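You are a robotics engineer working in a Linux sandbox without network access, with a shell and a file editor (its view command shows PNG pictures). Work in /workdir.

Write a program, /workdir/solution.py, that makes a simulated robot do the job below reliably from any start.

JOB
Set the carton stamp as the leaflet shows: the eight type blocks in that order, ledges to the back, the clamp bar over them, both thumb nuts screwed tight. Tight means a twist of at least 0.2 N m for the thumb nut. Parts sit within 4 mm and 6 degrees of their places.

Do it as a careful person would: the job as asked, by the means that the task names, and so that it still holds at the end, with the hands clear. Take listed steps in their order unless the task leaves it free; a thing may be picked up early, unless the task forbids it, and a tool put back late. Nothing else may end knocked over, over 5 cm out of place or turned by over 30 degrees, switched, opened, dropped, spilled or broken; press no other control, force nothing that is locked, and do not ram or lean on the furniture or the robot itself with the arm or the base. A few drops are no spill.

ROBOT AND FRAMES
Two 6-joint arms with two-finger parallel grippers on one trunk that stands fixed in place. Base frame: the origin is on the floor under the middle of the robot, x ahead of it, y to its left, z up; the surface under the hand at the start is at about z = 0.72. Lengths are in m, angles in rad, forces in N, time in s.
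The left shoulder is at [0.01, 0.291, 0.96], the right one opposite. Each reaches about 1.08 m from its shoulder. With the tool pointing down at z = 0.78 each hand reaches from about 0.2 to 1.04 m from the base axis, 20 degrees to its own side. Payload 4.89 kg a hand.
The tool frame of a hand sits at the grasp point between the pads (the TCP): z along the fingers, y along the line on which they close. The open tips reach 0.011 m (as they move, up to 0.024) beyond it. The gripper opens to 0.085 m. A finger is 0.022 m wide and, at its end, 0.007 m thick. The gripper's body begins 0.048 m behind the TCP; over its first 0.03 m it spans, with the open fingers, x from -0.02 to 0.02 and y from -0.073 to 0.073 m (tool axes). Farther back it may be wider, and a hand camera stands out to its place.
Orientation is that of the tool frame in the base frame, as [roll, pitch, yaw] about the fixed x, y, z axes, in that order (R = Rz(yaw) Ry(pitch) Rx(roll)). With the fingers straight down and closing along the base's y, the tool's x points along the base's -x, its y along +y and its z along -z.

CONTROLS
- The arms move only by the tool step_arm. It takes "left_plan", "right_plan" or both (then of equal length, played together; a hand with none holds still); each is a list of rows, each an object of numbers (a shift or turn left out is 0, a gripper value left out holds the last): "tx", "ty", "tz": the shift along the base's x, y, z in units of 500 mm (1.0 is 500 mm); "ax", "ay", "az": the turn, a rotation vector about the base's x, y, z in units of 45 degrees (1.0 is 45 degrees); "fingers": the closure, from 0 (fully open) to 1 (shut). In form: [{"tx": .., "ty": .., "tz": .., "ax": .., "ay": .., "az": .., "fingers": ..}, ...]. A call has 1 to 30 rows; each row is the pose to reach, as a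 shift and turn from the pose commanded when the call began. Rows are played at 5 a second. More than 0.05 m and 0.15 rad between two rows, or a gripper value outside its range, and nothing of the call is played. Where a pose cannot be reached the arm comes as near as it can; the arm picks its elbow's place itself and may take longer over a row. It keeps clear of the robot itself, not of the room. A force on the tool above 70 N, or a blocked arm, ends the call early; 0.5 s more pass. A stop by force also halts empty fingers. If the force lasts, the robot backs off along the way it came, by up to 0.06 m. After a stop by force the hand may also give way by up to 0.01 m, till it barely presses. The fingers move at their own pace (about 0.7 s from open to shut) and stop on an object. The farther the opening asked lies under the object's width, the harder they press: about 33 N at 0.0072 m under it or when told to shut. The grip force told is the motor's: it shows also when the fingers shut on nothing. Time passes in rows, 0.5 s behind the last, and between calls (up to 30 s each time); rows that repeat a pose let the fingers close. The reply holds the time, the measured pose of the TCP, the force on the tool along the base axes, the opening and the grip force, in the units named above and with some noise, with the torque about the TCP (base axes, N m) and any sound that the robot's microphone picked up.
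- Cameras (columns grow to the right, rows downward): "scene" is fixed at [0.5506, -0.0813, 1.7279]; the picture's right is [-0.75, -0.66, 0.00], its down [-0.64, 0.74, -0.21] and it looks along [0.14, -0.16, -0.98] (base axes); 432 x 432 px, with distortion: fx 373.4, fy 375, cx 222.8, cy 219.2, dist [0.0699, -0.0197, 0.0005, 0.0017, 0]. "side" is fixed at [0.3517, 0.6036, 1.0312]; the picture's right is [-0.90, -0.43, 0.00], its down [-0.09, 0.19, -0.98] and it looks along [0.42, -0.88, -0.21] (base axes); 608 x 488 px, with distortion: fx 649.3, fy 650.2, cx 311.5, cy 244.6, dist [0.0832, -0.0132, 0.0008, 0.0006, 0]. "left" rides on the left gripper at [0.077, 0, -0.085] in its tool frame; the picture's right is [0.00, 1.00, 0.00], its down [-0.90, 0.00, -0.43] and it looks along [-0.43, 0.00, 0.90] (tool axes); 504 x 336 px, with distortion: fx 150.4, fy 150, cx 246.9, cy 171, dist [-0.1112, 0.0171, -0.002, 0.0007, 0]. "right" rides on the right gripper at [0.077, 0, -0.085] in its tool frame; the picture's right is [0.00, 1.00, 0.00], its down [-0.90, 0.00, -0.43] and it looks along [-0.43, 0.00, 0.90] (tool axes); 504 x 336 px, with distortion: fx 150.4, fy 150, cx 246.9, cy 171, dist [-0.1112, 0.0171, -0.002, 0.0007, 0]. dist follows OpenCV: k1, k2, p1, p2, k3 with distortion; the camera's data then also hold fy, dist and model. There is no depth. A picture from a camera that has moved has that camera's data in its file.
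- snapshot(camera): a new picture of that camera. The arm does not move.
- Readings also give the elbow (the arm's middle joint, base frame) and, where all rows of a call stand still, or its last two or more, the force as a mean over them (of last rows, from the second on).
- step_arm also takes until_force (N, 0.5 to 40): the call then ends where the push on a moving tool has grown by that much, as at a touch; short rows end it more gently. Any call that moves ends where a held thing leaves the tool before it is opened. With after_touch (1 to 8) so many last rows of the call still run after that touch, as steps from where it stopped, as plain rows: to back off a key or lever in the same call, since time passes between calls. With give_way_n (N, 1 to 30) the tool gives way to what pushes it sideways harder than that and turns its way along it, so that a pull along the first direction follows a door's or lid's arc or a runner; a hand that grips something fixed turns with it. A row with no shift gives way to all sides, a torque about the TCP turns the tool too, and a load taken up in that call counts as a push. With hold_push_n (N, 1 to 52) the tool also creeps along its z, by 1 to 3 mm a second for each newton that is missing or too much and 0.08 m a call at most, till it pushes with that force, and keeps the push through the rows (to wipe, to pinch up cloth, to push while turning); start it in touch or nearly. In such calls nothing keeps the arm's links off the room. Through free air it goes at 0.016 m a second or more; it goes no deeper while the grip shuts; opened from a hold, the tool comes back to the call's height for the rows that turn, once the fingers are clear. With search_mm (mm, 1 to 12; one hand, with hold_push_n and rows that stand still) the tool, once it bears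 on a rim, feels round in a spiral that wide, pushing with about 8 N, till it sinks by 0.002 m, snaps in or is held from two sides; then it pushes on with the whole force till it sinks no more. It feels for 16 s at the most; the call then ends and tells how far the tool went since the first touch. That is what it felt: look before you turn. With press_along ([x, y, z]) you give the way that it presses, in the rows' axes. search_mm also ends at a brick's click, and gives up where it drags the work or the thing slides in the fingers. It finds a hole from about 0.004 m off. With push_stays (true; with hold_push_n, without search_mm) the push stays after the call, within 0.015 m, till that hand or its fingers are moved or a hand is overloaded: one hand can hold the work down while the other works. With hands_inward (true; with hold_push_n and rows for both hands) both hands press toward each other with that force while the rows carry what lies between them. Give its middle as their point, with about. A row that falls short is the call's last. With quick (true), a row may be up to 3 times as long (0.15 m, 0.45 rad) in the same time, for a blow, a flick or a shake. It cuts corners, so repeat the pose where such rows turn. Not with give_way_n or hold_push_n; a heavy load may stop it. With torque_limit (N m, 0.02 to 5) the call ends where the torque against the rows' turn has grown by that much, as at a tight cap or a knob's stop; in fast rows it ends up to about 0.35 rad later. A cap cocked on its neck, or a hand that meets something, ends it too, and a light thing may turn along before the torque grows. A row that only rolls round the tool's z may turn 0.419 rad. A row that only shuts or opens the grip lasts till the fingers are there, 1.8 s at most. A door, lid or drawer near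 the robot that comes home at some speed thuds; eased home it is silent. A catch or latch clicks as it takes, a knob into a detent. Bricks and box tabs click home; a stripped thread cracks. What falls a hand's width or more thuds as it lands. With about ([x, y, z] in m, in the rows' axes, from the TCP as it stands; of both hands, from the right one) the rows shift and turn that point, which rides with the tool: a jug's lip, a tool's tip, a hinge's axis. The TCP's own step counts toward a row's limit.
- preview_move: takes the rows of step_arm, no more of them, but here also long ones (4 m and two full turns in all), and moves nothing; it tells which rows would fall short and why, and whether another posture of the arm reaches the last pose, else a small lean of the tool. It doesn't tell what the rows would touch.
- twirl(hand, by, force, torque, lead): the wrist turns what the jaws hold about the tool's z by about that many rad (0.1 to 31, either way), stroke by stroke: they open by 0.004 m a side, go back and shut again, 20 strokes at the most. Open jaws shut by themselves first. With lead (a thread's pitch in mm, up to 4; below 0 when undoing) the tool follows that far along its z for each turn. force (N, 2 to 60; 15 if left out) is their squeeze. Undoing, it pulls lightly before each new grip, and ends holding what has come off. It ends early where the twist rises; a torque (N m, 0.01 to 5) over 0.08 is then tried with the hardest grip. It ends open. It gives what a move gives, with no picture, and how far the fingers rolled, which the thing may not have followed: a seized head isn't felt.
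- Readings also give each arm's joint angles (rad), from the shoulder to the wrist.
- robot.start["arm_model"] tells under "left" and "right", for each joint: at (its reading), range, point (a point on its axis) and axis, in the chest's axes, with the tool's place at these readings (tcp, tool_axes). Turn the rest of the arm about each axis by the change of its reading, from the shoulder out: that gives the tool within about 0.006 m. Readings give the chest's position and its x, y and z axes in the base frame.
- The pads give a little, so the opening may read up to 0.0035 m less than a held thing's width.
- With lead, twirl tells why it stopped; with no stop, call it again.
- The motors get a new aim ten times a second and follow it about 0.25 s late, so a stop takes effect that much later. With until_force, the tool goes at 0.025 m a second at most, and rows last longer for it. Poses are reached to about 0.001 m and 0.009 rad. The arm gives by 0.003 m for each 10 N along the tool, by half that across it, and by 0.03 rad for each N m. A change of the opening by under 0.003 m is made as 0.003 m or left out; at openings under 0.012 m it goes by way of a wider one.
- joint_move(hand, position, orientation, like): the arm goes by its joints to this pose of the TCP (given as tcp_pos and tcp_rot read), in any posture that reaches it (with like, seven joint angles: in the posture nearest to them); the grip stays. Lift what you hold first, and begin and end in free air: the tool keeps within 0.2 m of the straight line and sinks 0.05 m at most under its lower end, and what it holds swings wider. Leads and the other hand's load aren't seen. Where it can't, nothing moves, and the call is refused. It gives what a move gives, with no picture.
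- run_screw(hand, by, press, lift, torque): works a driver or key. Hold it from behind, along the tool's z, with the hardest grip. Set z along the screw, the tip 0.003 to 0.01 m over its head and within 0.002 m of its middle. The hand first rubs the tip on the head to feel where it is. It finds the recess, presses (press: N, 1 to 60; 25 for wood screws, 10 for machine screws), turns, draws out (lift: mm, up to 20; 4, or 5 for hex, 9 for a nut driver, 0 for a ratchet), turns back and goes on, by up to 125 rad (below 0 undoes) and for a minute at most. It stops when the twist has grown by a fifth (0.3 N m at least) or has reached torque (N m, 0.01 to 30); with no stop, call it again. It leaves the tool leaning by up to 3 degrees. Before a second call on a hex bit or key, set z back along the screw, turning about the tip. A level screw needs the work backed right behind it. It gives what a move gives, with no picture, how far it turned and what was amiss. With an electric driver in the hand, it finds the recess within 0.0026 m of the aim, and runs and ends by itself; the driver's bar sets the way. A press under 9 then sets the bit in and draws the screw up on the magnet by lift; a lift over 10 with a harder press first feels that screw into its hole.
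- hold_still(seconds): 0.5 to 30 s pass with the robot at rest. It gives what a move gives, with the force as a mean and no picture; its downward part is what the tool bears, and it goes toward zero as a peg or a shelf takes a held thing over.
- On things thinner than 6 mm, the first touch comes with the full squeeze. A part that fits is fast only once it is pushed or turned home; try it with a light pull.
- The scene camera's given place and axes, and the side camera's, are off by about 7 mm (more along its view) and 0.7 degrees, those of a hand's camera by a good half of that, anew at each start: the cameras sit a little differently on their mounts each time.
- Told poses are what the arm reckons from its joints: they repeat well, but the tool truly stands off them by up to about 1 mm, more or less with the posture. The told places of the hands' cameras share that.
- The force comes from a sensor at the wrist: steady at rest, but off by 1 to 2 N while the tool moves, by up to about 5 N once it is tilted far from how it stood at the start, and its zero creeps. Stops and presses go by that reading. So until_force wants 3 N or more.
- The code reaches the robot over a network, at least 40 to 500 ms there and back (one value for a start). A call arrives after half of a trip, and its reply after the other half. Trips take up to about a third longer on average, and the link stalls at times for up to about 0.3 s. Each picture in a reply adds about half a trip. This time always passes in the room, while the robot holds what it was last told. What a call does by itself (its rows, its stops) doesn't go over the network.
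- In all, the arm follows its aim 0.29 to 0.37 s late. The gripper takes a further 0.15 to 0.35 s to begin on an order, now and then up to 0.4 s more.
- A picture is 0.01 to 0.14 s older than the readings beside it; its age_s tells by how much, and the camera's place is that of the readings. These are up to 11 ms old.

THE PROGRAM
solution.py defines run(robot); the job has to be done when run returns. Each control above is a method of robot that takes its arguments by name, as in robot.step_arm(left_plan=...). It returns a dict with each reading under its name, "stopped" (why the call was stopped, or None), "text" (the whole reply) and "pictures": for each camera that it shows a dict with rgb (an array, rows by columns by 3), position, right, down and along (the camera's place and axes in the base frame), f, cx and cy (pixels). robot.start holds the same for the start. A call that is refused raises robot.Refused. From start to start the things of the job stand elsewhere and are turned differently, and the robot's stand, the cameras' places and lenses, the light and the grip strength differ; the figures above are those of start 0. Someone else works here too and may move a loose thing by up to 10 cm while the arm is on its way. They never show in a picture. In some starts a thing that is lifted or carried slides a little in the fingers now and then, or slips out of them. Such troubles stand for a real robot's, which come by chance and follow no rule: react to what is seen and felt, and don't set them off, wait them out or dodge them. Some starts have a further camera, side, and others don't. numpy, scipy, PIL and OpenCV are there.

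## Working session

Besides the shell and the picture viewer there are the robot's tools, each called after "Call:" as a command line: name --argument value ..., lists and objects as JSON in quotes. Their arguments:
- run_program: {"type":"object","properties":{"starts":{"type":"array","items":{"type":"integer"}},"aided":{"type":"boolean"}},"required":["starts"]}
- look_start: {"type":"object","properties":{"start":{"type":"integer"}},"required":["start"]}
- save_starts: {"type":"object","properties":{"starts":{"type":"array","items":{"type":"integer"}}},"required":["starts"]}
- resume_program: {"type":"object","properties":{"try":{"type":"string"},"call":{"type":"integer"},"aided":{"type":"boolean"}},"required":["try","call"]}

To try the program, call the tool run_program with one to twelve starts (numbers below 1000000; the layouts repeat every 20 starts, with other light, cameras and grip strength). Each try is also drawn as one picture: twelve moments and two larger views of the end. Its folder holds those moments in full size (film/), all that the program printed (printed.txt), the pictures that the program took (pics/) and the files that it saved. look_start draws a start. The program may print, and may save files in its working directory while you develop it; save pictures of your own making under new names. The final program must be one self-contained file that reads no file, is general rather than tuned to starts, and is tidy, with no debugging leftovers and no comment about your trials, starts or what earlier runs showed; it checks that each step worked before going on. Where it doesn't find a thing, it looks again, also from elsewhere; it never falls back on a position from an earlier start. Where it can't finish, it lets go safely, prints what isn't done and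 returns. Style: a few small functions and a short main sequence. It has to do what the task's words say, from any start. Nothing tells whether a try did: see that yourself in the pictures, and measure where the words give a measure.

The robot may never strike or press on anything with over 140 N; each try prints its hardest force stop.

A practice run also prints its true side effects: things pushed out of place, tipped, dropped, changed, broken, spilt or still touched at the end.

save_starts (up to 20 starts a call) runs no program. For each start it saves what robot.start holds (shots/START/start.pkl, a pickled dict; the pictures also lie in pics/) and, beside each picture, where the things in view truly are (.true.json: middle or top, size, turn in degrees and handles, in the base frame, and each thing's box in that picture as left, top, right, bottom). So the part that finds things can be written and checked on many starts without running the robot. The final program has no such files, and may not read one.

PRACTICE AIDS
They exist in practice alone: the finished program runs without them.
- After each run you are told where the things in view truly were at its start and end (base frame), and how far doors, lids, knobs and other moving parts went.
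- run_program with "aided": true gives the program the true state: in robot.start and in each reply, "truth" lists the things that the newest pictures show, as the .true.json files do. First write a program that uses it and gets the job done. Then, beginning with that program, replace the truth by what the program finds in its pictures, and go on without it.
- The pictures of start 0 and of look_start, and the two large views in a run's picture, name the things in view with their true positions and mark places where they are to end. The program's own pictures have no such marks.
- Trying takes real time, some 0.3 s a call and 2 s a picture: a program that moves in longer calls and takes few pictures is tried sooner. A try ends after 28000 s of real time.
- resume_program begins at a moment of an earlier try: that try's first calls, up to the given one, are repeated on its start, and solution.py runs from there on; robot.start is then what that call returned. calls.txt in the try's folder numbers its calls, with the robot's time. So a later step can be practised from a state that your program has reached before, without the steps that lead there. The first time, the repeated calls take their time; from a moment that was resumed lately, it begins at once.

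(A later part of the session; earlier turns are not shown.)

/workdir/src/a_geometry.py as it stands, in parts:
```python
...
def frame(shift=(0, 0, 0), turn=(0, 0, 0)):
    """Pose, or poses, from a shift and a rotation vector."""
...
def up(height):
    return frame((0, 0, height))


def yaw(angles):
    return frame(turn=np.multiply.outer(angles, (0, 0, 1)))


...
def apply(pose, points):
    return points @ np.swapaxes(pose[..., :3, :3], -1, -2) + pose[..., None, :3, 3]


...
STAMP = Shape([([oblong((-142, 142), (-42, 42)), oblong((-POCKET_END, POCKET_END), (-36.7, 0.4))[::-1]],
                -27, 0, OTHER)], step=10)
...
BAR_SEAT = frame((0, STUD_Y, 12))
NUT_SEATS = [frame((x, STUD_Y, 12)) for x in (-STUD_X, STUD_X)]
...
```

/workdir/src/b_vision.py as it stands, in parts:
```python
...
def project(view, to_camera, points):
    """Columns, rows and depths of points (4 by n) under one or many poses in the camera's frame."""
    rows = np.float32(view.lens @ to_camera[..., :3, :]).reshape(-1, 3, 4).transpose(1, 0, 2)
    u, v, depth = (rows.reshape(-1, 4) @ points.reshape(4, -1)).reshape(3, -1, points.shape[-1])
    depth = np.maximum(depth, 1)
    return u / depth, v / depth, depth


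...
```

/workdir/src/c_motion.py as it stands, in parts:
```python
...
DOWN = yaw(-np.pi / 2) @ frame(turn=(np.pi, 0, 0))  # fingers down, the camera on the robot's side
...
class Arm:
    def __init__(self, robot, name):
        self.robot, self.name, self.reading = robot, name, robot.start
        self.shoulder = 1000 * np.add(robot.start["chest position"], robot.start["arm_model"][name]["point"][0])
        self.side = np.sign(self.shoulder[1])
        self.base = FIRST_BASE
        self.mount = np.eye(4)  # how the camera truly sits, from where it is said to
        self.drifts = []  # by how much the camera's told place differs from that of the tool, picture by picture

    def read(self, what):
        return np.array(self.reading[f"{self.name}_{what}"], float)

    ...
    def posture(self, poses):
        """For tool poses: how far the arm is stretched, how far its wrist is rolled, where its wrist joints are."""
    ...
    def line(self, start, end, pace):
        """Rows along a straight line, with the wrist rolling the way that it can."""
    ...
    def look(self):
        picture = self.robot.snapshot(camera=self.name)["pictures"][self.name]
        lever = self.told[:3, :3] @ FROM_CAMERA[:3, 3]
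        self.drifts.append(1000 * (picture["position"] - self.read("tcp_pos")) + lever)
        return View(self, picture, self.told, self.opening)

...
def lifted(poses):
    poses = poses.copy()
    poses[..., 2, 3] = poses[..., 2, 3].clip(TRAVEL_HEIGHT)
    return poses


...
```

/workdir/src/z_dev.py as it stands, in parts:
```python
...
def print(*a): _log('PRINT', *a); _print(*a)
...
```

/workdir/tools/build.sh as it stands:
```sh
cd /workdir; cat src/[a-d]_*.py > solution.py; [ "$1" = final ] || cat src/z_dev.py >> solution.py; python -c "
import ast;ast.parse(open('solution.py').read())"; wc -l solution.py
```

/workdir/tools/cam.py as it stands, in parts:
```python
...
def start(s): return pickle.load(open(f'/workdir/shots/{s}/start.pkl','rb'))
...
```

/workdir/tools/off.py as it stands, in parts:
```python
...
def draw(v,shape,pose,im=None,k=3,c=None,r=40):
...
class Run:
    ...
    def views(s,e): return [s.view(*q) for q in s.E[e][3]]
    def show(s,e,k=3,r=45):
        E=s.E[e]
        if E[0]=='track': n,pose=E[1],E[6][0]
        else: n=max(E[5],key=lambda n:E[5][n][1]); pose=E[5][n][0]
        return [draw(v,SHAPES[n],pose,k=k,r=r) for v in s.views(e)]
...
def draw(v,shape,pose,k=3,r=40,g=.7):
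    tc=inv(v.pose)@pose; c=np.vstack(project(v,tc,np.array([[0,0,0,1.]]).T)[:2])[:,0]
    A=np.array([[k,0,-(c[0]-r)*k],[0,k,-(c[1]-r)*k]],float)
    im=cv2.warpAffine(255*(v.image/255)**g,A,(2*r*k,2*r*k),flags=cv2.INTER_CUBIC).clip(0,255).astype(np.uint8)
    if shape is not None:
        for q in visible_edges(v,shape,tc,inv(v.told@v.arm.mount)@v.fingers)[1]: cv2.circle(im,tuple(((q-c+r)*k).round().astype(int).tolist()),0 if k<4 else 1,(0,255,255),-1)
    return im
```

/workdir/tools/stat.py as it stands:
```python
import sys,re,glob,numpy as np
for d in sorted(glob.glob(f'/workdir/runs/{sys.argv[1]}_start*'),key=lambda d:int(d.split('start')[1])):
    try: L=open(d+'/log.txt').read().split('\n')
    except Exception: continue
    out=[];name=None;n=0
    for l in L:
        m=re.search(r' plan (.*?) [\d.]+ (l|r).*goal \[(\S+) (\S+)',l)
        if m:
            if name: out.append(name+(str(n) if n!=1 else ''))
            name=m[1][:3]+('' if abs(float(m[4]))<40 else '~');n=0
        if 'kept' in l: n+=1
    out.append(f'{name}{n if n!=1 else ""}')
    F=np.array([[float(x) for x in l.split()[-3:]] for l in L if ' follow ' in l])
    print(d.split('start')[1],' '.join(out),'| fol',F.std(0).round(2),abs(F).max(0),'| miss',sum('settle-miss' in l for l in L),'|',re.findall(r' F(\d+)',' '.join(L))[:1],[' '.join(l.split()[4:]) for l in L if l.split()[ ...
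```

```bash
cd /workdir && ls shots | tr '\n' ' '; python - <<'E'
exec(open('/workdir/tools/off.py').read())
import json,glob,os
for s in sorted(map(int,os.listdir('shots'))):
    class R: start=pickle.load(open(f'shots/{s}/start.pkl','rb'))
    T=[]
    for f in glob.glob(f'shots/{s}/pics/*scene*.true.json'):
        j=json.load(open(f)); T+= j if isinstance(j,list) else j.get('things',[])
    t=[t for t in T if t['name']=='stamp block']
    if not t: print(s,'none'); continue
    c=np.array(t[0].get('centre',t[0].get('middle')))*1000; out=[]
    for seat in NUT_SEATS+[BAR_SEAT]:
        st=[]
        for n in ('left','right'):
            a=Arm(R,n); a.base=inv(frame((*c[:2],759),(0,0,-np.pi/2))); st.append(a.posture(lifted(seat@DOWN))[0])
        out.append(int(min(st)))
    print(s,c[:2],out,end=' | ')
E
```

```text
0 1 10 11 12 13 14 15 16 17 18 2 3 4 5 6 7 8 9 0 [ 775. -118.] [736, 648, 687] | 1 [775. -68.] [713, 662, 708] | 2 none
3 [775. -18.] [692, 678, 731] | 4 [775. -68.] [713, 662, 707] | 5 [875. -68.] [804, 758, 799] | 6 [774. -20.] [692, 678, 730] | 7 [824. -20.] [738, 725, 774] | 8 [775. -68.] [713, 662, 708] | 9 [774. -18.] [692, 678, 730] | 10 [ 725. -118.] [693, 600, 641] | 11 [ 725. -118.] [693, 600, 641] | 12 none
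13 [775. -68.] [713, 662, 708] | 14 [824. -20.] [738, 724, 774] | 15 [775. -68.] [713, 662, 708] | 16 [ 825. -118.] [780, 697, 734] | 17 [875. -68.] [804, 758, 799] | 18 [824. -20.] [738, 725, 774] | 
```

```bash
cd /workdir && sh tools/build.sh
```

```text
1314 solution.py
```

Call:
run_program --starts '[16,17,4,6,8,12,13,11]' --aided true

```text
start 16: the program ran to its end; ended at 2246 s after 1045 calls; force stops 0; side effects: none; picture: runs/016_start16/film.png
truly, at the start (base frame, m): arrows type block middle [0.717, -0.168, 0.747], turned 28.0 degrees; letter l type block middle [0.636, -0.189, 0.729], turned 11.0 degrees; letter i type block middle [0.898, -0.387, 0.747], turned 155.0 degrees; letter g type block middle [0.629, 0.097, 0.735], turned 118.0 degrees; letter a type block middle [0.699, 0.025, 0.747], turned -84.0 degrees; letter r type block middle [0.688, -0.429, 0.73], turned -140.0 degrees; letter f type block middle [0.82, 0.091, 0.747], turned -159.0 degrees; wine glass type block middle [0.757, -0.015, 0.747], turned 3.0 degrees; clamp bar middle [0.935, -0.118, 0.74], turned -90.0 degrees; thumb nut middle [0.844, 0.195, 0.726], turned -109.0 degrees; thumb nut middle [0.728, -0.284, 0.738], turned -58.0 degrees; stamp block middle [0.825, -0.118, 0.754], turned -90.0 degrees; rubber ball middle [0.93, 0.102, 0.754], turned -90.0 degrees; type work board middle [0.83, -0.118, 0.731], turned -90.0 degrees
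truly, at the end (base frame, m): arrows type block middle [0.808, -0.045, 0.767], turned -90.0 degrees; letter l type block middle [0.808, -0.068, 0.767], turned -90.0 degrees; letter i type block middle [0.808, -0.084, 0.767], turned -90.0 degrees; letter g type block middle [0.808, -0.101, 0.767], turned -90.0 degrees; letter a type block middle [0.807, -0.125, 0.767], turned -90.0 degrees; letter r type block middle [0.807, -0.148, 0.767], turned -90.0 degrees; letter f type block middle [0.807, -0.168, 0.767], turned -90.0 degrees; wine glass type block middle [0.807, -0.191, 0.767], turned -90.0 degrees; clamp bar middle [0.839, -0.118, 0.768], turned -91.0 degrees; thumb nut middle [0.84, 0.006, 0.771], turned 23.0 degrees; thumb nut middle [0.839, -0.242, 0.771], turned -91.0 degrees
truly, parts that move: lid left corner tab turns from 85 (shut) to 0 (open) degrees: -0.1 at the start, -0.1 to -0.1 on the way, -0.1 at the end; lid left corner tab turns from 85 (shut) to 0 (open) degrees: -0 at the start, -0 to -0 on the way, -0 at the end; lid left corner tab turns from 85 (shut) to 0 (open) degrees: -0.1 at the start, -0.1 to -0.1 on the way, -0.1 at the end
R: stopped in row 26 (right hand): the arm was blocked (forearm on something outside); the commanded pose is now the measured one; looking again
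R: stopped in row 5 (right hand): the arm was blocked (forearm on something outside); the commanded pose is now the measured one; looking again
R: stopped in row 10 (right hand): the arm was blocked (forearm on something outside); the commanded pose is now the measured one; looking again
R: stopped in row 28 (right hand): the arm was blocked (forearm on something outside); the commanded pose is now the measured one; looking again
R: stopped in row 5 (right hand): the arm was blocked (forearm on something outside); the commanded pose is now the measured one; looking again
The stamp is set.

start 17: the program ran to its end; ended at 2026 s after 897 calls; force stops 0; side effects: none; picture: runs/016_start17/film.png
truly, at the start (base frame, m): arrows type block middle [0.776, -0.038, 0.747], turned 65.0 degrees; letter l type block middle [0.683, -0.246, 0.729], turned -33.0 degrees; letter i type block middle [0.919, -0.362, 0.735], turned 102.0 degrees; letter g type block middle [0.792, 0.232, 0.735], turned 176.0 degrees; letter a type block middle [0.83, -0.265, 0.747], turned -37.0 degrees; letter r type block middle [0.786, -0.363, 0.741], turned 159.0 degrees; letter f type block middle [0.706, -0.109, 0.741], turned -136.0 degrees; wine glass type block middle [0.766, -0.098, 0.747], turned -90.0 degrees; clamp bar middle [0.985, -0.068, 0.74], turned -90.0 degrees; thumb nut middle [0.893, 0.222, 0.73], turned 89.0 degrees; thumb nut middle [0.707, -0.2, 0.726], turned 161.0 degrees; rubber ball middle [0.98, 0.152, 0.754], turned -90.0 degrees; stamp block middle [0.875, -0.068, 0.754], turned -90.0 degrees
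truly, at the end (base frame, m): arrows type block middle [0.857, 0.005, 0.767], turned -90.0 degrees; letter l type block middle [0.857, -0.018, 0.767], turned -90.0 degrees; letter i type block middle [0.857, -0.034, 0.767], turned -90.0 degrees; letter g type block middle [0.857, -0.052, 0.767], turned -90.0 degrees; letter a type block middle [0.856, -0.075, 0.767], turned -90.0 degrees; letter r type block middle [0.856, -0.098, 0.767], turned -90.0 degrees; letter f type block middle [0.856, -0.118, 0.767], turned -90.0 degrees; wine glass type block middle [0.856, -0.141, 0.767], turned -90.0 degrees; clamp bar middle [0.889, -0.069, 0.768], turned -90.0 degrees; thumb nut middle [0.889, 0.056, 0.771], turned -28.0 degrees; thumb nut middle [0.888, -0.192, 0.771], turned 108.0 degrees
bar: the fingers met something on the way; looking again
The stamp is set.

start 4: the program ran to its end; ended at 1867 s after 810 calls; force stops 0; side effects: none; picture: runs/016_start4/film.png
truly, at the start (base frame, m): arrows type block middle [0.632, -0.318, 0.747], turned 171.0 degrees; letter l type block middle [0.604, -0.171, 0.735], turned -3.0 degrees; letter i type block middle [0.76, -0.295, 0.747], turned 58.0 degrees; letter g type block middle [0.605, 0.166, 0.741], turned 90.0 degrees; letter a type block middle [0.732, 0.208, 0.747], turned -108.0 degrees; letter r type block middle [0.693, -0.144, 0.747], turned -87.0 degrees; letter f type block middle [0.658, 0.017, 0.747], turned -84.0 degrees; wine glass type block middle [0.638, -0.115, 0.747], turned -54.0 degrees; clamp bar middle [0.891, -0.21, 0.74], turned 84.0 degrees; thumb nut middle [0.682, 0.09, 0.738], turned -146.0 degrees; thumb nut middle [0.815, -0.329, 0.738], turned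 64.0 degrees; stamp block middle [0.775, -0.068, 0.754], turned -90.0 degrees; type work board middle [0.78, -0.068, 0.731], turned -90.0 degrees; rubber ball middle [0.88, 0.152, 0.754], turned -90.0 degrees
truly, at the end (base frame, m): arrows type block middle [0.757, 0.006, 0.767], turned -90.0 degrees; letter l type block middle [0.757, -0.017, 0.767], turned -90.0 degrees; letter i type block middle [0.757, -0.033, 0.767], turned -90.0 degrees; letter g type block middle [0.757, -0.051, 0.767], turned -90.0 degrees; letter a type block middle [0.757, -0.074, 0.767], turned -90.0 degrees; letter r type block middle [0.757, -0.097, 0.767], turned -90.0 degrees; letter f type block middle [0.757, -0.117, 0.767], turned -90.0 degrees; wine glass type block middle [0.757, -0.14, 0.767], turned -90.0 degrees; clamp bar middle [0.79, -0.068, 0.768], turned 90.0 degrees; thumb nut middle [0.789, 0.057, 0.771], turned 173.0 degrees; thumb nut middle [0.789, -0.191, 0.771], turned 32.0 degrees
G: it is not where it was; looking again
G: it is not where it was; looking again
The stamp is set.

start 6: the program ran to its end; ended at 1975 s after 780 calls; force stops 0; side effects: none; picture: runs/016_start6/film.png
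truly, at the start (base frame, m): arrows type block middle [0.669, 0.027, 0.747], turned -36.0 degrees; letter l type block middle [0.757, 0.169, 0.747], turned 26.0 degrees; letter i type block middle [0.67, -0.063, 0.747], turned 66.0 degrees; letter g type block middle [0.654, 0.218, 0.747], turned -170.0 degrees; letter a type block middle [0.606, -0.06, 0.742], turned 98.0 degrees; letter r type block middle [0.628, -0.191, 0.747], turned -147.0 degrees; letter f type block middle [0.641, 0.148, 0.747], turned 6.0 degrees; wine glass type block middle [0.767, -0.28, 0.747], turned -117.0 degrees; clamp bar middle [0.911, -0.202, 0.74], turned -85.0 degrees; thumb nut middle [0.77, 0.24, 0.738], turned -40.0 degrees; thumb nut middle [0.686, -0.239, 0.738], turned 73.0 degrees; rubber ball middle [0.88, 0.2, 0.754], turned -90.0 degrees; stamp block middle [0.774, -0.02, 0.754], turned -90.0 degrees; type work board middle [0.779, -0.02, 0.731], turned -90.0 degrees
truly, at the end (base frame, m): arrows type block middle [0.757, 0.055, 0.767], turned -90.0 degrees; letter l type block middle [0.757, 0.032, 0.767], turned -90.0 degrees; letter i type block middle [0.757, 0.016, 0.767], turned -90.0 degrees; letter g type block middle [0.757, -0.001, 0.767], turned -90.0 degrees; letter a type block middle [0.757, -0.025, 0.767], turned -90.0 degrees; letter r type block middle [0.757, -0.048, 0.767], turned -90.0 degrees; letter f type block middle [0.757, -0.068, 0.767], turned -90.0 degrees; wine glass type block middle [0.757, -0.091, 0.767], turned -90.0 degrees; clamp bar middle [0.789, -0.017, 0.768], turned -91.0 degrees; thumb nut middle [0.789, 0.106, 0.771], turned -70.0 degrees; thumb nut middle [0.788, -0.142, 0.771], turned 55.0 degrees
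The stamp is set.

start 8: the program ran to its end; ended at 2952 s after 1187 calls; force stops 0; side effects: none; picture: runs/016_start8/film.png
truly, at the start (base frame, m): arrows type block middle [0.657, 0.1, 0.747], turned 111.0 degrees; letter l type block middle [0.671, 0.042, 0.747], turned 95.0 degrees; letter i type block middle [0.741, -0.343, 0.747], turned -14.0 degrees; letter g type block middle [0.659, 0.23, 0.741], turned 146.0 degrees; letter a type block middle [0.697, -0.098, 0.747], turned 71.0 degrees; letter r type block middle [0.628, -0.203, 0.747], turned -176.0 degrees; letter f type block middle [0.832, 0.195, 0.747], turned -1.0 degrees; wine glass type block middle [0.605, -0.092, 0.742], turned 125.0 degrees; clamp bar middle [0.885, -0.068, 0.74], turned -90.0 degrees; thumb nut middle [0.744, 0.127, 0.738], turned 94.0 degrees; thumb nut middle [0.674, -0.258, 0.738], turned -79.0 degrees; rubber ball middle [0.88, 0.152, 0.754], turned -90.0 degrees; stamp block middle [0.775, -0.068, 0.754], turned -90.0 degrees; type work board middle [0.78, -0.068, 0.731], turned -90.0 degrees
truly, at the end (base frame, m): arrows type block middle [0.757, 0.006, 0.767], turned -90.0 degrees; letter l type block middle [0.758, -0.017, 0.767], turned -90.0 degrees; letter i type block middle [0.757, -0.033, 0.767], turned -90.0 degrees; letter g type block middle [0.758, -0.051, 0.767], turned -90.0 degrees; letter a type block middle [0.697, -0.098, 0.747], turned 71.0 degrees; letter r type block middle [0.628, -0.203, 0.747], turned -176.0 degrees; letter f type block middle [0.832, 0.195, 0.747], turned -1.0 degrees; wine glass type block middle [0.605, -0.092, 0.742], turned 125.0 degrees; clamp bar middle [0.885, -0.068,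 0.74], turned -90.0 degrees; thumb nut middle [0.744, 0.127, 0.738], turned 94.0 degrees; thumb nut middle [0.674, -0.258, 0.738], turned -79.0 degrees
truly, parts that move: lid left corner tab turns from 85 (shut) to 0 (open) degrees: -0.1 at the start, -0.1 to -0.1 on the way, -0.1 at the end
A: the fingers met something on the way; looking again
A: the fingers met something on the way; looking again
A: the fingers met something on the way; looking again
A: the fingers met something on the way; looking again
A: the fingers met something on the way; looking again
A: the fingers met something on the way; looking again
A: the fingers met something on the way; looking again
A: the fingers met something on the way; looking again
A: the fingers met something on the way; looking again
A: the fingers met something on the way; looking again
A: the fingers met something on the way; looking again
A: the fingers met something on the way; looking again
A: the fingers met something on the way; looking again
A: the fingers met something on the way; looking again
A: the fingers met something on the way; looking again
A: the fingers met something on the way; looking again
A: the fingers met something on the way; looking again
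A: the fingers met something on the way; looking again
A: the fingers met something on the way; looking again
A: the fingers met something on the way; looking again
Not finished: 'A' could not be put in its place

start 12: the program ran to its end; ended at 1811 s after 783 calls; force stops 0; side effects: none; picture: runs/016_start12/film.png
truly, at the start (base frame, m): arrows type block middle [0.641, -0.183, 0.747], turned -136.0 degrees; letter l type block middle [0.772, 0.206, 0.747], turned 154.0 degrees; letter i type block middle [0.696, -0.271, 0.747], turned 71.0 degrees; letter g type block middle [0.626, 0.162, 0.747], turned -24.0 degrees; letter a type block middle [0.606, -0.25, 0.742], turned -101.0 degrees; letter r type block middle [0.668, -0.017, 0.747], turned -124.0 degrees; letter f type block middle [0.751, 0.15, 0.747], turned -33.0 degrees; wine glass type block middle [0.701, -0.343, 0.747], turned 37.0 degrees; clamp bar middle [0.904, -0.14, 0.74], turned -85.0 degrees; thumb nut middle [0.85, 0.225, 0.726], turned -132.0 degrees; thumb nut middle [0.757, -0.333, 0.738], turned -95.0 degrees
truly, at the end (base frame, m): arrows type block middle [0.758, 0.004, 0.767], turned -90.0 degrees; letter l type block middle [0.758, -0.019, 0.767], turned -90.0 degrees; letter i type block middle [0.758, -0.034, 0.767], turned -90.0 degrees; letter g type block middle [0.758, -0.052, 0.767], turned -90.0 degrees; letter a type block middle [0.757, -0.076, 0.767], turned -90.0 degrees; letter r type block middle [0.757, -0.098, 0.767], turned -90.0 degrees; letter f type block middle [0.757, -0.119, 0.767], turned -90.0 degrees; wine glass type block middle [0.757, -0.141, 0.767], turned -90.0 degrees; clamp bar middle [0.79, -0.069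, 0.768], turned -90.0 degrees; thumb nut middle [0.79, 0.055, 0.771], turned -178.0 degrees; thumb nut middle [0.789, -0.193, 0.771], turned -97.0 degrees
nut: it is not where it was; looking again
The stamp is set.

start 13: the program ran to its end; ended at 2285 s after 925 calls; force stops 0; side effects: none; picture: runs/016_start13/film.png
truly, at the start (base frame, m): arrows type block middle [0.842, -0.337, 0.747], turned -3.0 degrees; letter l type block middle [0.829, 0.225, 0.741], turned 180.0 degrees; letter i type block middle [0.733, -0.292, 0.747], turned 78.0 degrees; letter g type block middle [0.661, 0.197, 0.747], turned 1.0 degrees; letter a type block middle [0.676, -0.017, 0.747], turned -59.0 degrees; letter r type block middle [0.662, -0.334, 0.747], turned 73.0 degrees; letter f type block middle [0.661, 0.044, 0.747], turned 28.0 degrees; wine glass type block middle [0.692, -0.211, 0.747], turned 130.0 degrees; clamp bar middle [0.884, -0.051, 0.74], turned 104.0 degrees; thumb nut middle [0.807, 0.161, 0.738], turned -147.0 degrees; thumb nut middle [0.75, -0.343, 0.738], turned -170.0 degrees; stamp block middle [0.775, -0.068, 0.754], turned -90.0 degrees
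truly, at the end (base frame, m): arrows type block middle [0.758, 0.006, 0.767], turned -90.0 degrees; letter l type block middle [0.758, -0.017, 0.767], turned -90.0 degrees; letter i type block middle [0.758, -0.033, 0.767], turned -90.0 degrees; letter g type block middle [0.758, -0.051, 0.767], turned -90.0 degrees; letter a type block middle [0.757, -0.074, 0.767], turned -90.0 degrees; letter r type block middle [0.758, -0.097, 0.767], turned -90.0 degrees; letter f type block middle [0.758, -0.117, 0.767], turned -90.0 degrees; wine glass type block middle [0.757, -0.14, 0.767], turned -90.0 degrees; clamp bar middle [0.79, -0.068, 0.768], turned 90.0 degrees; thumb nut middle [0.79, 0.057, 0.771], turned 167.0 degrees; thumb nut middle [0.789, -0.191, 0.771], turned 163.0 degrees
truly, parts that move: lid left corner tab turns from 85 (shut) to 0 (open) degrees: -0.1 at the start, -0.1 to -0.1 on the way, -0.1 at the end; lid left corner tab turns from 85 (shut) to 0 (open) degrees: -0 at the start, -0 to -0 on the way, -0 at the end; lid left corner tab turns from 85 (shut) to 0 (open) degrees: -0.1 at the start, -0.1 to -0.1 on the way, -0.1 at the end
A: the part slipped out of the fingers; looking again
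G: it is not where it was; looking again
G: the block shows another sign; looking again
The stamp is set.

start 11: the program ran to its end; ended at 3448 s after 1437 calls; force stops 0; side effects: none; picture: runs/016_start11/film.png
truly, at the start (base frame, m): arrows type block middle [0.532, -0.216, 0.734], turned -125.0 degrees; letter l type block middle [0.63, -0.222, 0.747], turned -73.0 degrees; letter i type block middle [0.61, -0.377, 0.747], turned -81.0 degrees; letter g type block middle [0.632, 0.137, 0.747], turned -13.0 degrees; letter a type block middle [0.62, -0.022, 0.747], turned -89.0 degrees; letter r type block middle [0.591, -0.32, 0.747], turned -91.0 degrees; letter f type block middle [0.639, 0.047, 0.747], turned -1.0 degrees; wine glass type block middle [0.668, -0.371, 0.747], turned -7.0 degrees; clamp bar middle [0.832, -0.228, 0.74], turned 81.0 degrees; thumb nut middle [0.694, 0.173, 0.729], turned 137.0 degrees; thumb nut middle [0.772, -0.408, 0.733], turned 0.0 degrees; stamp block middle [0.725, -0.118, 0.754], turned -90.0 degrees; rubber ball middle [0.83, 0.102, 0.754], turned -90.0 degrees; type work board middle [0.73, -0.118, 0.731], turned -90.0 degrees
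truly, at the end (base frame, m): arrows type block middle [0.707, -0.044, 0.767], turned -90.0 degrees; letter l type block middle [0.707, -0.067, 0.767], turned -90.0 degrees; letter i type block middle [0.707, -0.083, 0.767], turned -90.0 degrees; letter g type block middle [0.707, -0.101, 0.767], turned -90.0 degrees; letter a type block middle [0.707, -0.124, 0.767], turned -90.0 degrees; letter r type block middle [0.707, -0.147, 0.767], turned -90.0 degrees; letter f type block middle [0.707, -0.167, 0.767], turned -90.0 degrees; wine glass type block middle [0.707, -0.19, 0.767], turned -90.0 degrees; clamp bar middle [0.74, -0.118, 0.768], turned 90.0 degrees; thumb nut middle [0.505, -0.118, 0.726], turned 151.0 degrees; thumb nut middle [0.772, -0.408, 0.733], turned 0.0 degrees
Not finished: 'nut' could not be put in its place
```

```bash
cd /workdir; python tools/stat.py 016; grep -B2 -A0 "STOP.*blocked" runs/016_start16/log.txt | grep -v "^--" | cut -c1-130 | head -16; grep "plan R" runs/016_start16/log.txt | tail -3 | cut -c1-130; echo; grep -A3 "rec A" runs/016_start8/log.txt | grep -v "^--"| tail -n +5 | cut -c1-130 | head -12; echo; grep -E "(rec|plan) nut" runs/016_start11/log.txt | cut -c1-120 | head -14
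```

```text
4 arr L~ L I G~ G A R F win bar nut nut | fol [0.66 0.57 0.14] [1.7  1.9  0.39] | miss 0 | ['24'] ['0.28 1.03 2', '0.28 0.14 2'] ['1985']
6 arr L I G A~ A R F win bar nut nut | fol [0.79 0.51 0.14] [1.6  1.8  0.44] | miss 0 | ['23'] ['0.28 3.997 3', '0.28 3.997 4', '0.25 3.997 4', '0.22 0.349 2', '0.28 3.997 3', '0.28 3.997 3', '0.25 3.997 4', '0.22 0.157 2'] ['2253']
8 arr L I G~ G A0 A0 A0 A0 A0 A0 A0 A0 A0 A0 A0 A0 A0 A0 A0 A0 A0 A0 A0 A0 | fol [0.49 0.16 0.12] [1.6  0.4  0.33] | miss 0 | ['27'] [] ['2748']
11 arr~ arr L I G A R F win bar nut~ nut~ nut~ nut~ nut~ nut~ nut~ nut~ nut~ nut~ nut~ nut~ nut~ nut~ nut~ nut~ nut~ nut~ nut~ nut~ nut~ nut~ nut~ nut~ nut~ nut~ nut~ nut~ nut~ nut~ nut~ nut~ nut~ nut~ nut~ nut~ nut~ nut~ nut~ nut~ | fol [0.72 0.23 0.09] [1.5  0.5  0.26] | miss 0 | ['26'] [] ['3193']
12 arr L I G A~ A R F win bar nut4 nut | fol [0.6  0.41 0.09] [1.2 1.5 0.2] | miss 0 | ['43'] ['0.28 0.017 2', '0.28 0.157 2'] ['1952']
13 arr2 L~ L I G A0 A R F win bar nut nut | fol [0.54 0.33 0.1 ] [1.4  1.2  0.26] | miss 0 | ['35'] ['0.28 0.017 2', '0.28 0.454 2'] ['2389']
16 arr L~ L I G A R~0 R~0 R~0 R~0 R~ R F~ F win bar nut~ nut~ nut3 nut | fol [0.41 0.24 0.11] [1.3  0.6  0.24] | miss 0 | ['42'] ['0.28 0.157 2', '0.28 0.017 2'] ['2302']
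17 arr L~ L I~ I G~ G A R~ R F~ F win bar0 bar nut~ nut2 nut~ nut | fol [0.5  0.25 0.08] [1.2  0.6  0.19] | miss 0 | ['41'] ['0.28 0.157 2', '0.28 0.157 2'] ['2067']
c292 p110 t620 e34 rec R [311.9 -132.6 -28.5|t90.0 y162.3] v4 q0.81 e0.71 G-44
c292 p110 t620 plan R 6.3 right [333.5 -139.0 -12.1|t120.0 y163.5] w28/41 goal [0.0 -220.0 -25.5|t0.0 y-90.0]
c293 p110 t632 STOP step_arm stopped in row 26 (right hand): the arm was blocked (forearm on something outside); the commanded pos
c309 p118 t662 e36 rec R [312.3 -131.7 -28.5|t90.0 y91.8] v4 q0.82 e0.67 G-43
c309 p118 t662 plan R 6.6 right [335.3 -138.4 -14.7|t120.0 y163.6] w28/41 goal [0.0 -220.0 -25.5|t0.0 y-90.0]
c310 p118 t668 STOP step_arm stopped in row 5 (right hand): the arm was blocked (forearm on something outside); the commanded pose
c318 p122 t682 follow r 0.1 -0.1 0.01
c318 p122 t682 e37 rec A [7.4 -21.7 6.5|t0.0 y-0.4] v4 q0.71 e0.60 R-232
c325 p125 t698 STOP step_arm stopped in row 10 (right hand): the arm was blocked (forearm on something outside); the commanded pos
c419 p171 t890 e45 rec R [312.0 -132.4 -28.5|t90.0 y125.0] v4 q0.80 e0.72 G-70
c419 p171 t890 plan R 6.5 right [332.8 -138.5 -11.0|t135.0 y163.6] w28/41 goal [0.0 -220.0 -25.5|t0.0 y-90.0]
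c420 p171 t901 STOP step_arm stopped in row 28 (right hand): the arm was blocked (forearm on something outside); the commanded pos
c436 p179 t932 e47 rec R [312.1 -131.5 -28.5|t90.0 y86.8] v4 q0.82 e0.70 G-56
c436 p179 t932 plan R 6.7 right [332.3 -137.3 -9.5|t120.0 y164.0] w28/41 goal [0.0 -220.0 -25.5|t0.0 y-90.0]
c437 p179 t939 STOP step_arm stopped in row 5 (right hand): the arm was blocked (forearm on something outside); the commanded pose
c436 p179 t932 plan R 6.7 right [332.3 -137.3 -9.5|t120.0 y164.0] w28/41 goal [0.0 -220.0 -25.5|t0.0 y-90.0]
c453 p187 t970 plan R 6.7 right [329.4 -137.0 -9.2|t150.0 y-16.0] w28/41 goal [0.0 -220.0 -25.5|t0.0 y-135.0]
c476 p195 t1022 plan R 6.8 right [-1.3 -221.4 -4.3|t180.0 y-134.6] w28/41 goal [32.7 -22.1 6.5|t0.0 y0.0]

c255 p99 t634 e30 rec A [32.4 -74.2 -13.5|t0.0 y160.5] v4 q0.85 e0.76 R-328
c255 p99 t634 plan A 6.2 right [31.5 -73.9 7.7|t180.0 y-19.5] w28/41 goal [10.1 -22.1 6.5|t0.0 y0.0]
c258 p100 t648 e31 track A (0.7 0.5 0.0|-0.0 -0.1 -0.0) q0.88 e0.81 w40.7 
c260 p100 t655 feel [30.9 -73.9 15.1|t179.8 y-19.6] touch [-0.7  0.1  1.4] [-0.03 -0.08 -0.01]
c278 p108 t692 e33 rec A [32.6 -74.1 -13.5|t0.0 y160.3] v4 q0.86 e0.87 wine glass-338
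c278 p108 t692 plan A 6.6 right [31.7 -73.8 7.7|t180.0 y-19.7] w28/41 goal [10.4 -22.1 6.5|t0.0 y0.0]
c280 p109 t699 e34 track A (0.4 -0.0 0.0|-0.1 -0.0 0.1) q0.88 e0.85 w41.4 
c282 p109 t706 feel [31.7 -73.5 14.8|t179.9 y-19.7] touch [-0.7  0.2  1.1] [-0.04 -0.04  0.  ]
c300 p117 t743 e36 rec A [32.4 -74.3 -13.5|t0.0 y160.6] v4 q0.86 e0.86 R-311
c300 p117 t743 plan A 7.5 right [31.5 -74.0 7.7|t180.0 y160.6] w28/41 goal [10.1 -22.1 6.5|t0.0 y0.0]
c303 p118 t757 e37 track A (0.0 -0.4 0.0|0.0 0.0 -0.1) q0.90 e0.88 w40.7 
c305 p118 t763 feel [31.7 -73.7 15.1|t179.9 y160.3] touch [-0.5 -0.4  1.2] [ 0.02 -0.04  0.  ]

c81 p39 t169 e9 rec nut [-290.4 -29.6 -29.0|t28.7 y-122.2] v6 q0.82 e0.81 
c81 p39 t169 e10 rec nut [288.8 46.0 -25.1|t94.4 y-94.0] v6 q0.65 e0.69 
c497 p191 t1204 e58 rec nut [-290.6 -30.2 -28.6|t28.2 y-121.7] v4 q0.92 e0.83 
c497 p191 t1204 plan nut 5.5 left [-301.8 -30.1 -6.7|t166.8 y-0.6] w25/38 goal [0.0 -220.0 -33.0|t0.0 y135.0]
c521 p199 t1270 e61 rec nut [0.7 -220.6 -33.0|t0.0 y-122.6] v4 q0.94 e0.90 
c521 p199 t1270 plan nut none
c521 p199 t1270 plan nut 4.5 right [1.0 -220.9 -8.4|t165.0 y-50.5] w25/38 goal [0.0 -220.0 -33.0|t0.0 y135.0]
c544 p207 t1322 e64 rec nut [-0.3 -219.6 -33.0|t0.0 y135.2] v4 q0.93 e0.88 
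c544 p207 t1322 plan nut none
c544 p207 t1322 plan nut 4.5 right [-0.0 -219.8 -8.4|t165.0 y-41.8] w25/38 goal [0.0 -220.0 -33.0|t0.0 y135.0]
c568 p215 t1377 e67 rec nut [0.1 -220.8 -33.0|t0.0 y134.9] v4 q0.93 e0.91 
c568 p215 t1377 plan nut none
c568 p215 t1377 plan nut 4.5 right [0.4 -221.1 -8.4|t165.0 y131.6] w25/38 goal [0.0 -220.0 -33.0|t0.0 y135.0]
c592 p223 t1433 e70 rec nut [-0.8 -220.4 -33.0|t0.0 y134.8] v4 q0.94 e0.91 
```

View /workdir/runs/016_start16/film.png

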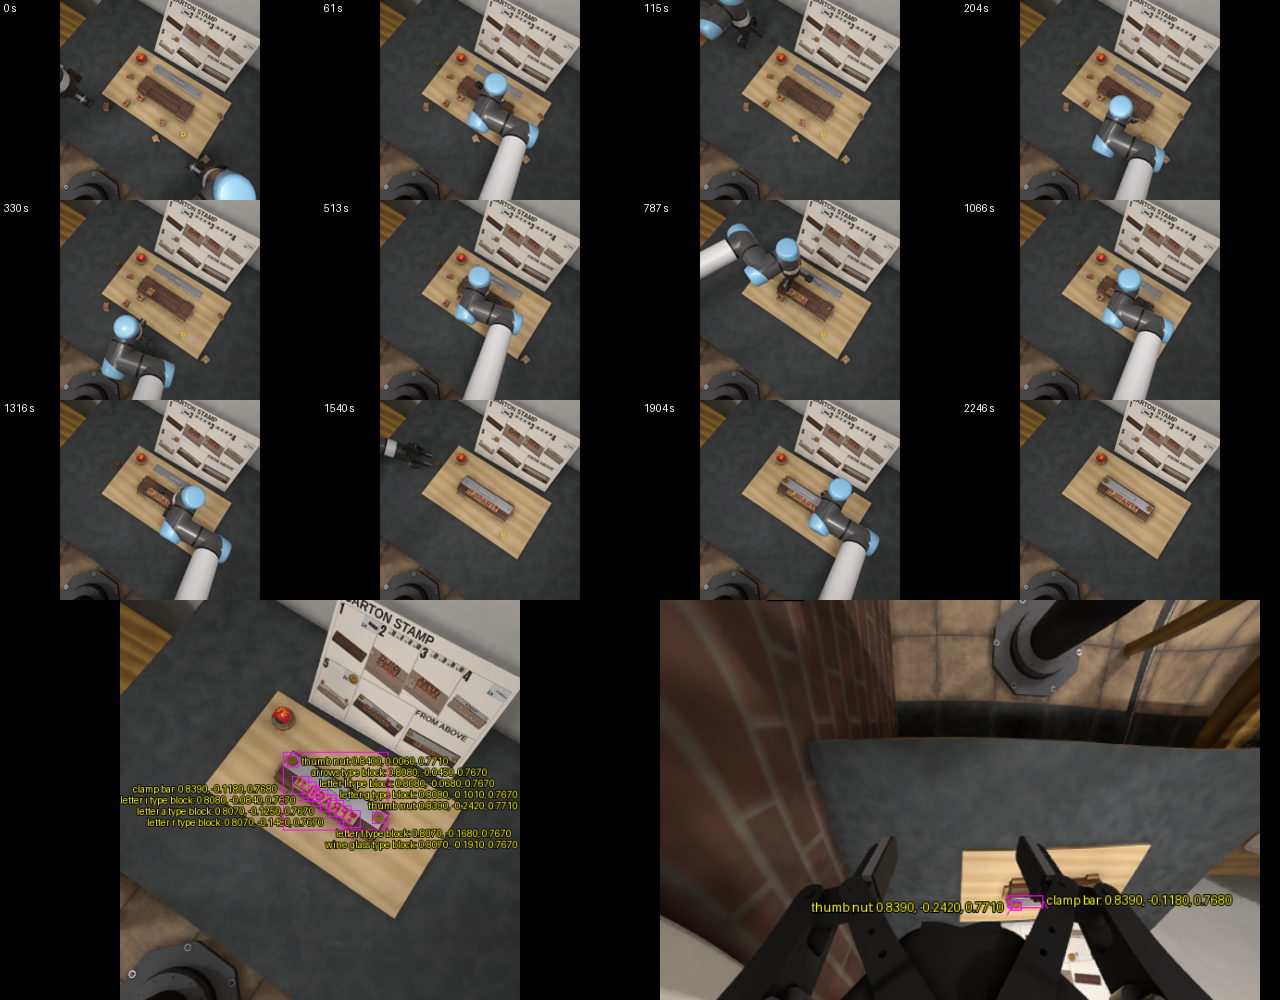

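```bash
cd /workdir && rm -f view/a.png; python - <<'E'
exec(open('/workdir/tools/off.py').read())
import os
ims=[]
for s in range(19):
    st=pickle.load(open(f'shots/{s}/start.pkl','rb'))
    X,Y=np.mgrid[1.3:0.1:-0.007,1.1:-1.1:-0.007]; P=np.stack([X,Y,0*X+.72],-1); out=np.zeros(X.shape+(3,),np.uint8)
    for c in ('right','left','scene'):
        p=st['pictures'][c]; q=(P-p['position'])@np.column_stack([p['right'],p['down'],p['along']])
        uv=cv2.projectPoints(q.reshape(-1,3),np.zeros(3),np.zeros(3),np.array([[p['f'],0,p['cx']],[0,p['fy'],p['cy']],[0,0,1]]),np.array(p['dist'],float))[0].reshape(X.shape+(2,)).astype(np.float32)
        im=np.array(p['rgb']); ok=(uv>0).all(-1)&(uv[...,0]<im.shape[1]-1)&(uv[...,1]<im.shape[0]-1)&(q[...,2]>0)
        if c=='left': ok&=Y>0
        out[ok]=cv2.remap(im,uv,None,cv2.INTER_LINEAR)[ok]
    out=(255*(out/255)**.7).astype(np.uint8)
    for y in (.7,-.7): out[::3,int((1.1-y)/.007)]=(0,255,0)
    cv2.putText(out,str(s),(3,14),0,.5,(255,255,0)); ims.append(out)
ims.append(0*ims[0])
cv2.imwrite('view/a.png',np.vstack([np.hstack(ims[i:i+4]) for i in range(0,20,4)])[...,::-1])
class R: start=pickle.load(open('shots/16/start.pkl','rb'))
a=Arm(R,'right'); a.base=inv(frame((825,-118,759),(0,0,-np.pi/2)))
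for lean in (0,30,45,60):
    T=frame((333,-138,-11))@yaw(np.radians(-16))@frame(turn=(0,np.radians(lean),0))@frame(turn=(np.pi,0,0))@up(-35); print(lean,apply(inv(a.base),a.posture(T)[2])[:,1])
E
```

```text
0 [-451.   -424.86 -554.2 ]
30 [-584.13 -537.18 -655.23]
45 [-639.28 -586.37 -698.04]
60 [-681.6 -630.2 -736.5]
```

View /workdir/view/a.png

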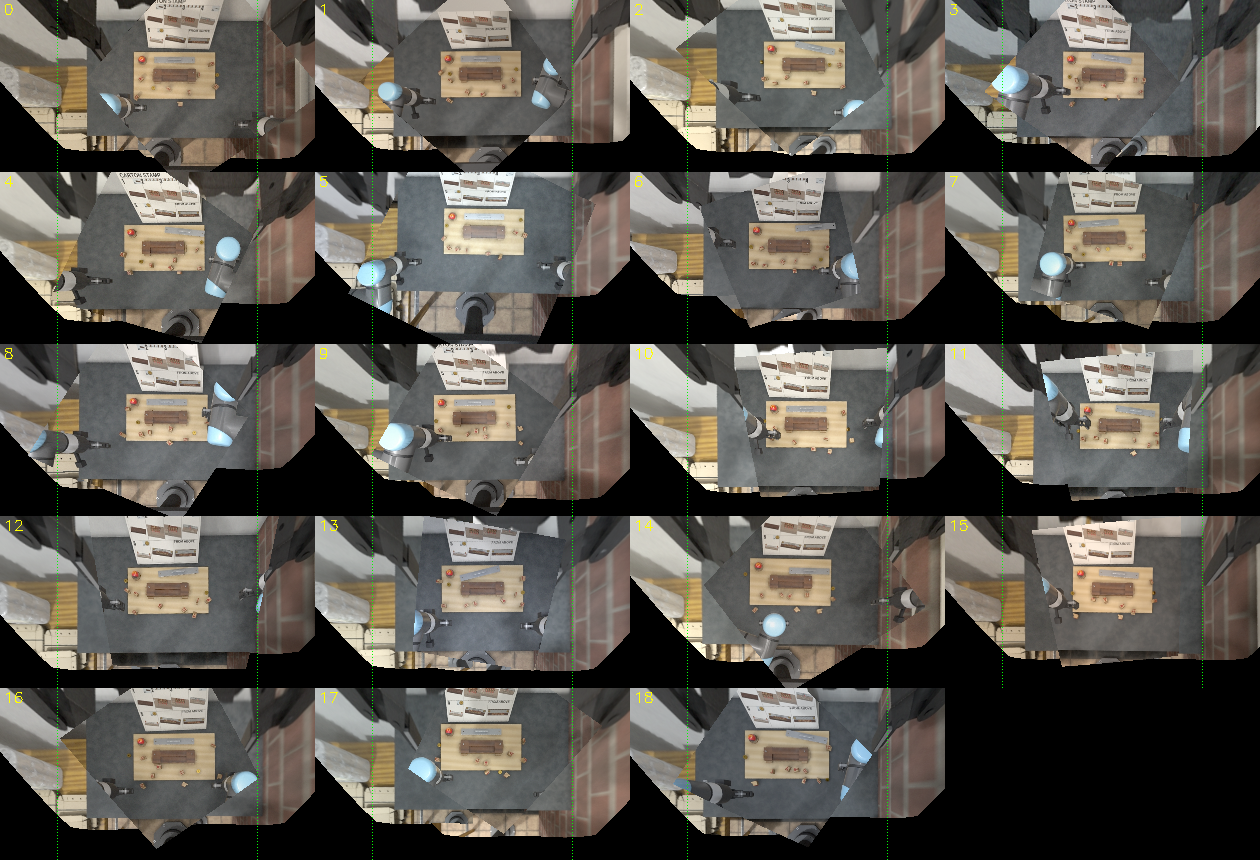

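```bash
cd /workdir && rm -f view/a.png; grep -E "feel" runs/016_start8/log.txt | tail -20 | awk '{print $5,$6,$7,$8}' | tr '\n' ' '; python - <<'E'
exec(open('/workdir/tools/off.py').read())
r=Run('016_start8'); ims=r.show(30,3,65)[:3]
V=r.views(31)[0]; ims.append(draw(V,STAMP,np.eye(4),k=1,r=195))
im=cv2.resize((255*(V.image/255)**.6).astype(np.uint8),None,fx=2,fy=2,interpolation=cv2.INTER_CUBIC)
for b in V.arm.base@V.fingers[3:]:
    c=np.c_[np.array(list(product((-1,1),repeat=3))),np.ones(8)].T; q=(2*np.vstack(project(V,inv(V.pose),b@c)[:2]).T+.5).round().astype(int)
    for i in range(8):
        for j in (1,2,4):
            if i&j: cv2.line(im,tuple(q[i].tolist()),tuple(q[i-j].tolist()),(0,255,255),1)
cv2.imwrite('view/a.png',np.vstack([np.hstack(ims[:3])[:,:1168],im[150:]])[...,::-1])
E
```

```text
[31.7 -73.5 14.8|t179.9 y-19.7] [31.7 -73.7 15.1|t179.9 y160.3] [31.2 -74.3 14.8|t179.7 y-19.3] [31.5 -73.7 14.9|t179.7 y-19.2] [31.7 -72.8 14.6|t179.5 y160.3] [31.3 -73.6 15.7|t179.9 y160.5] [30.9 -73.4 15.8|t179.9 y160.5] [30.5 -73.4 16.1|t179.8 y160.7] [31.8 -73.9 15.9|t179.8 y-19.6] [31.2 -73.8 15.8|t179.8 y160.6] [31.1 -73.6 15.8|t179.9 y160.6] [30.8 -74.4 14.8|t179.6 y160.1] [31.4 -74.2 15.4|t179.8 y160.2] [30.7 -73.9 15.1|t179.6 y160.4] [29.6 -74.5 14.9|t179.9 y-19.8] [30.6 -74.0 15.0|t179.9 y-19.5] [31.5 -73.4 15.1|t179.6 y-19.7] [31.2 -73.4 15.6|t179.6 y160.9] [30.7 -74.3 15.4|t179.9 y-19.5] 2748 {'Tplay': 1428, 'T__init__': 
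```

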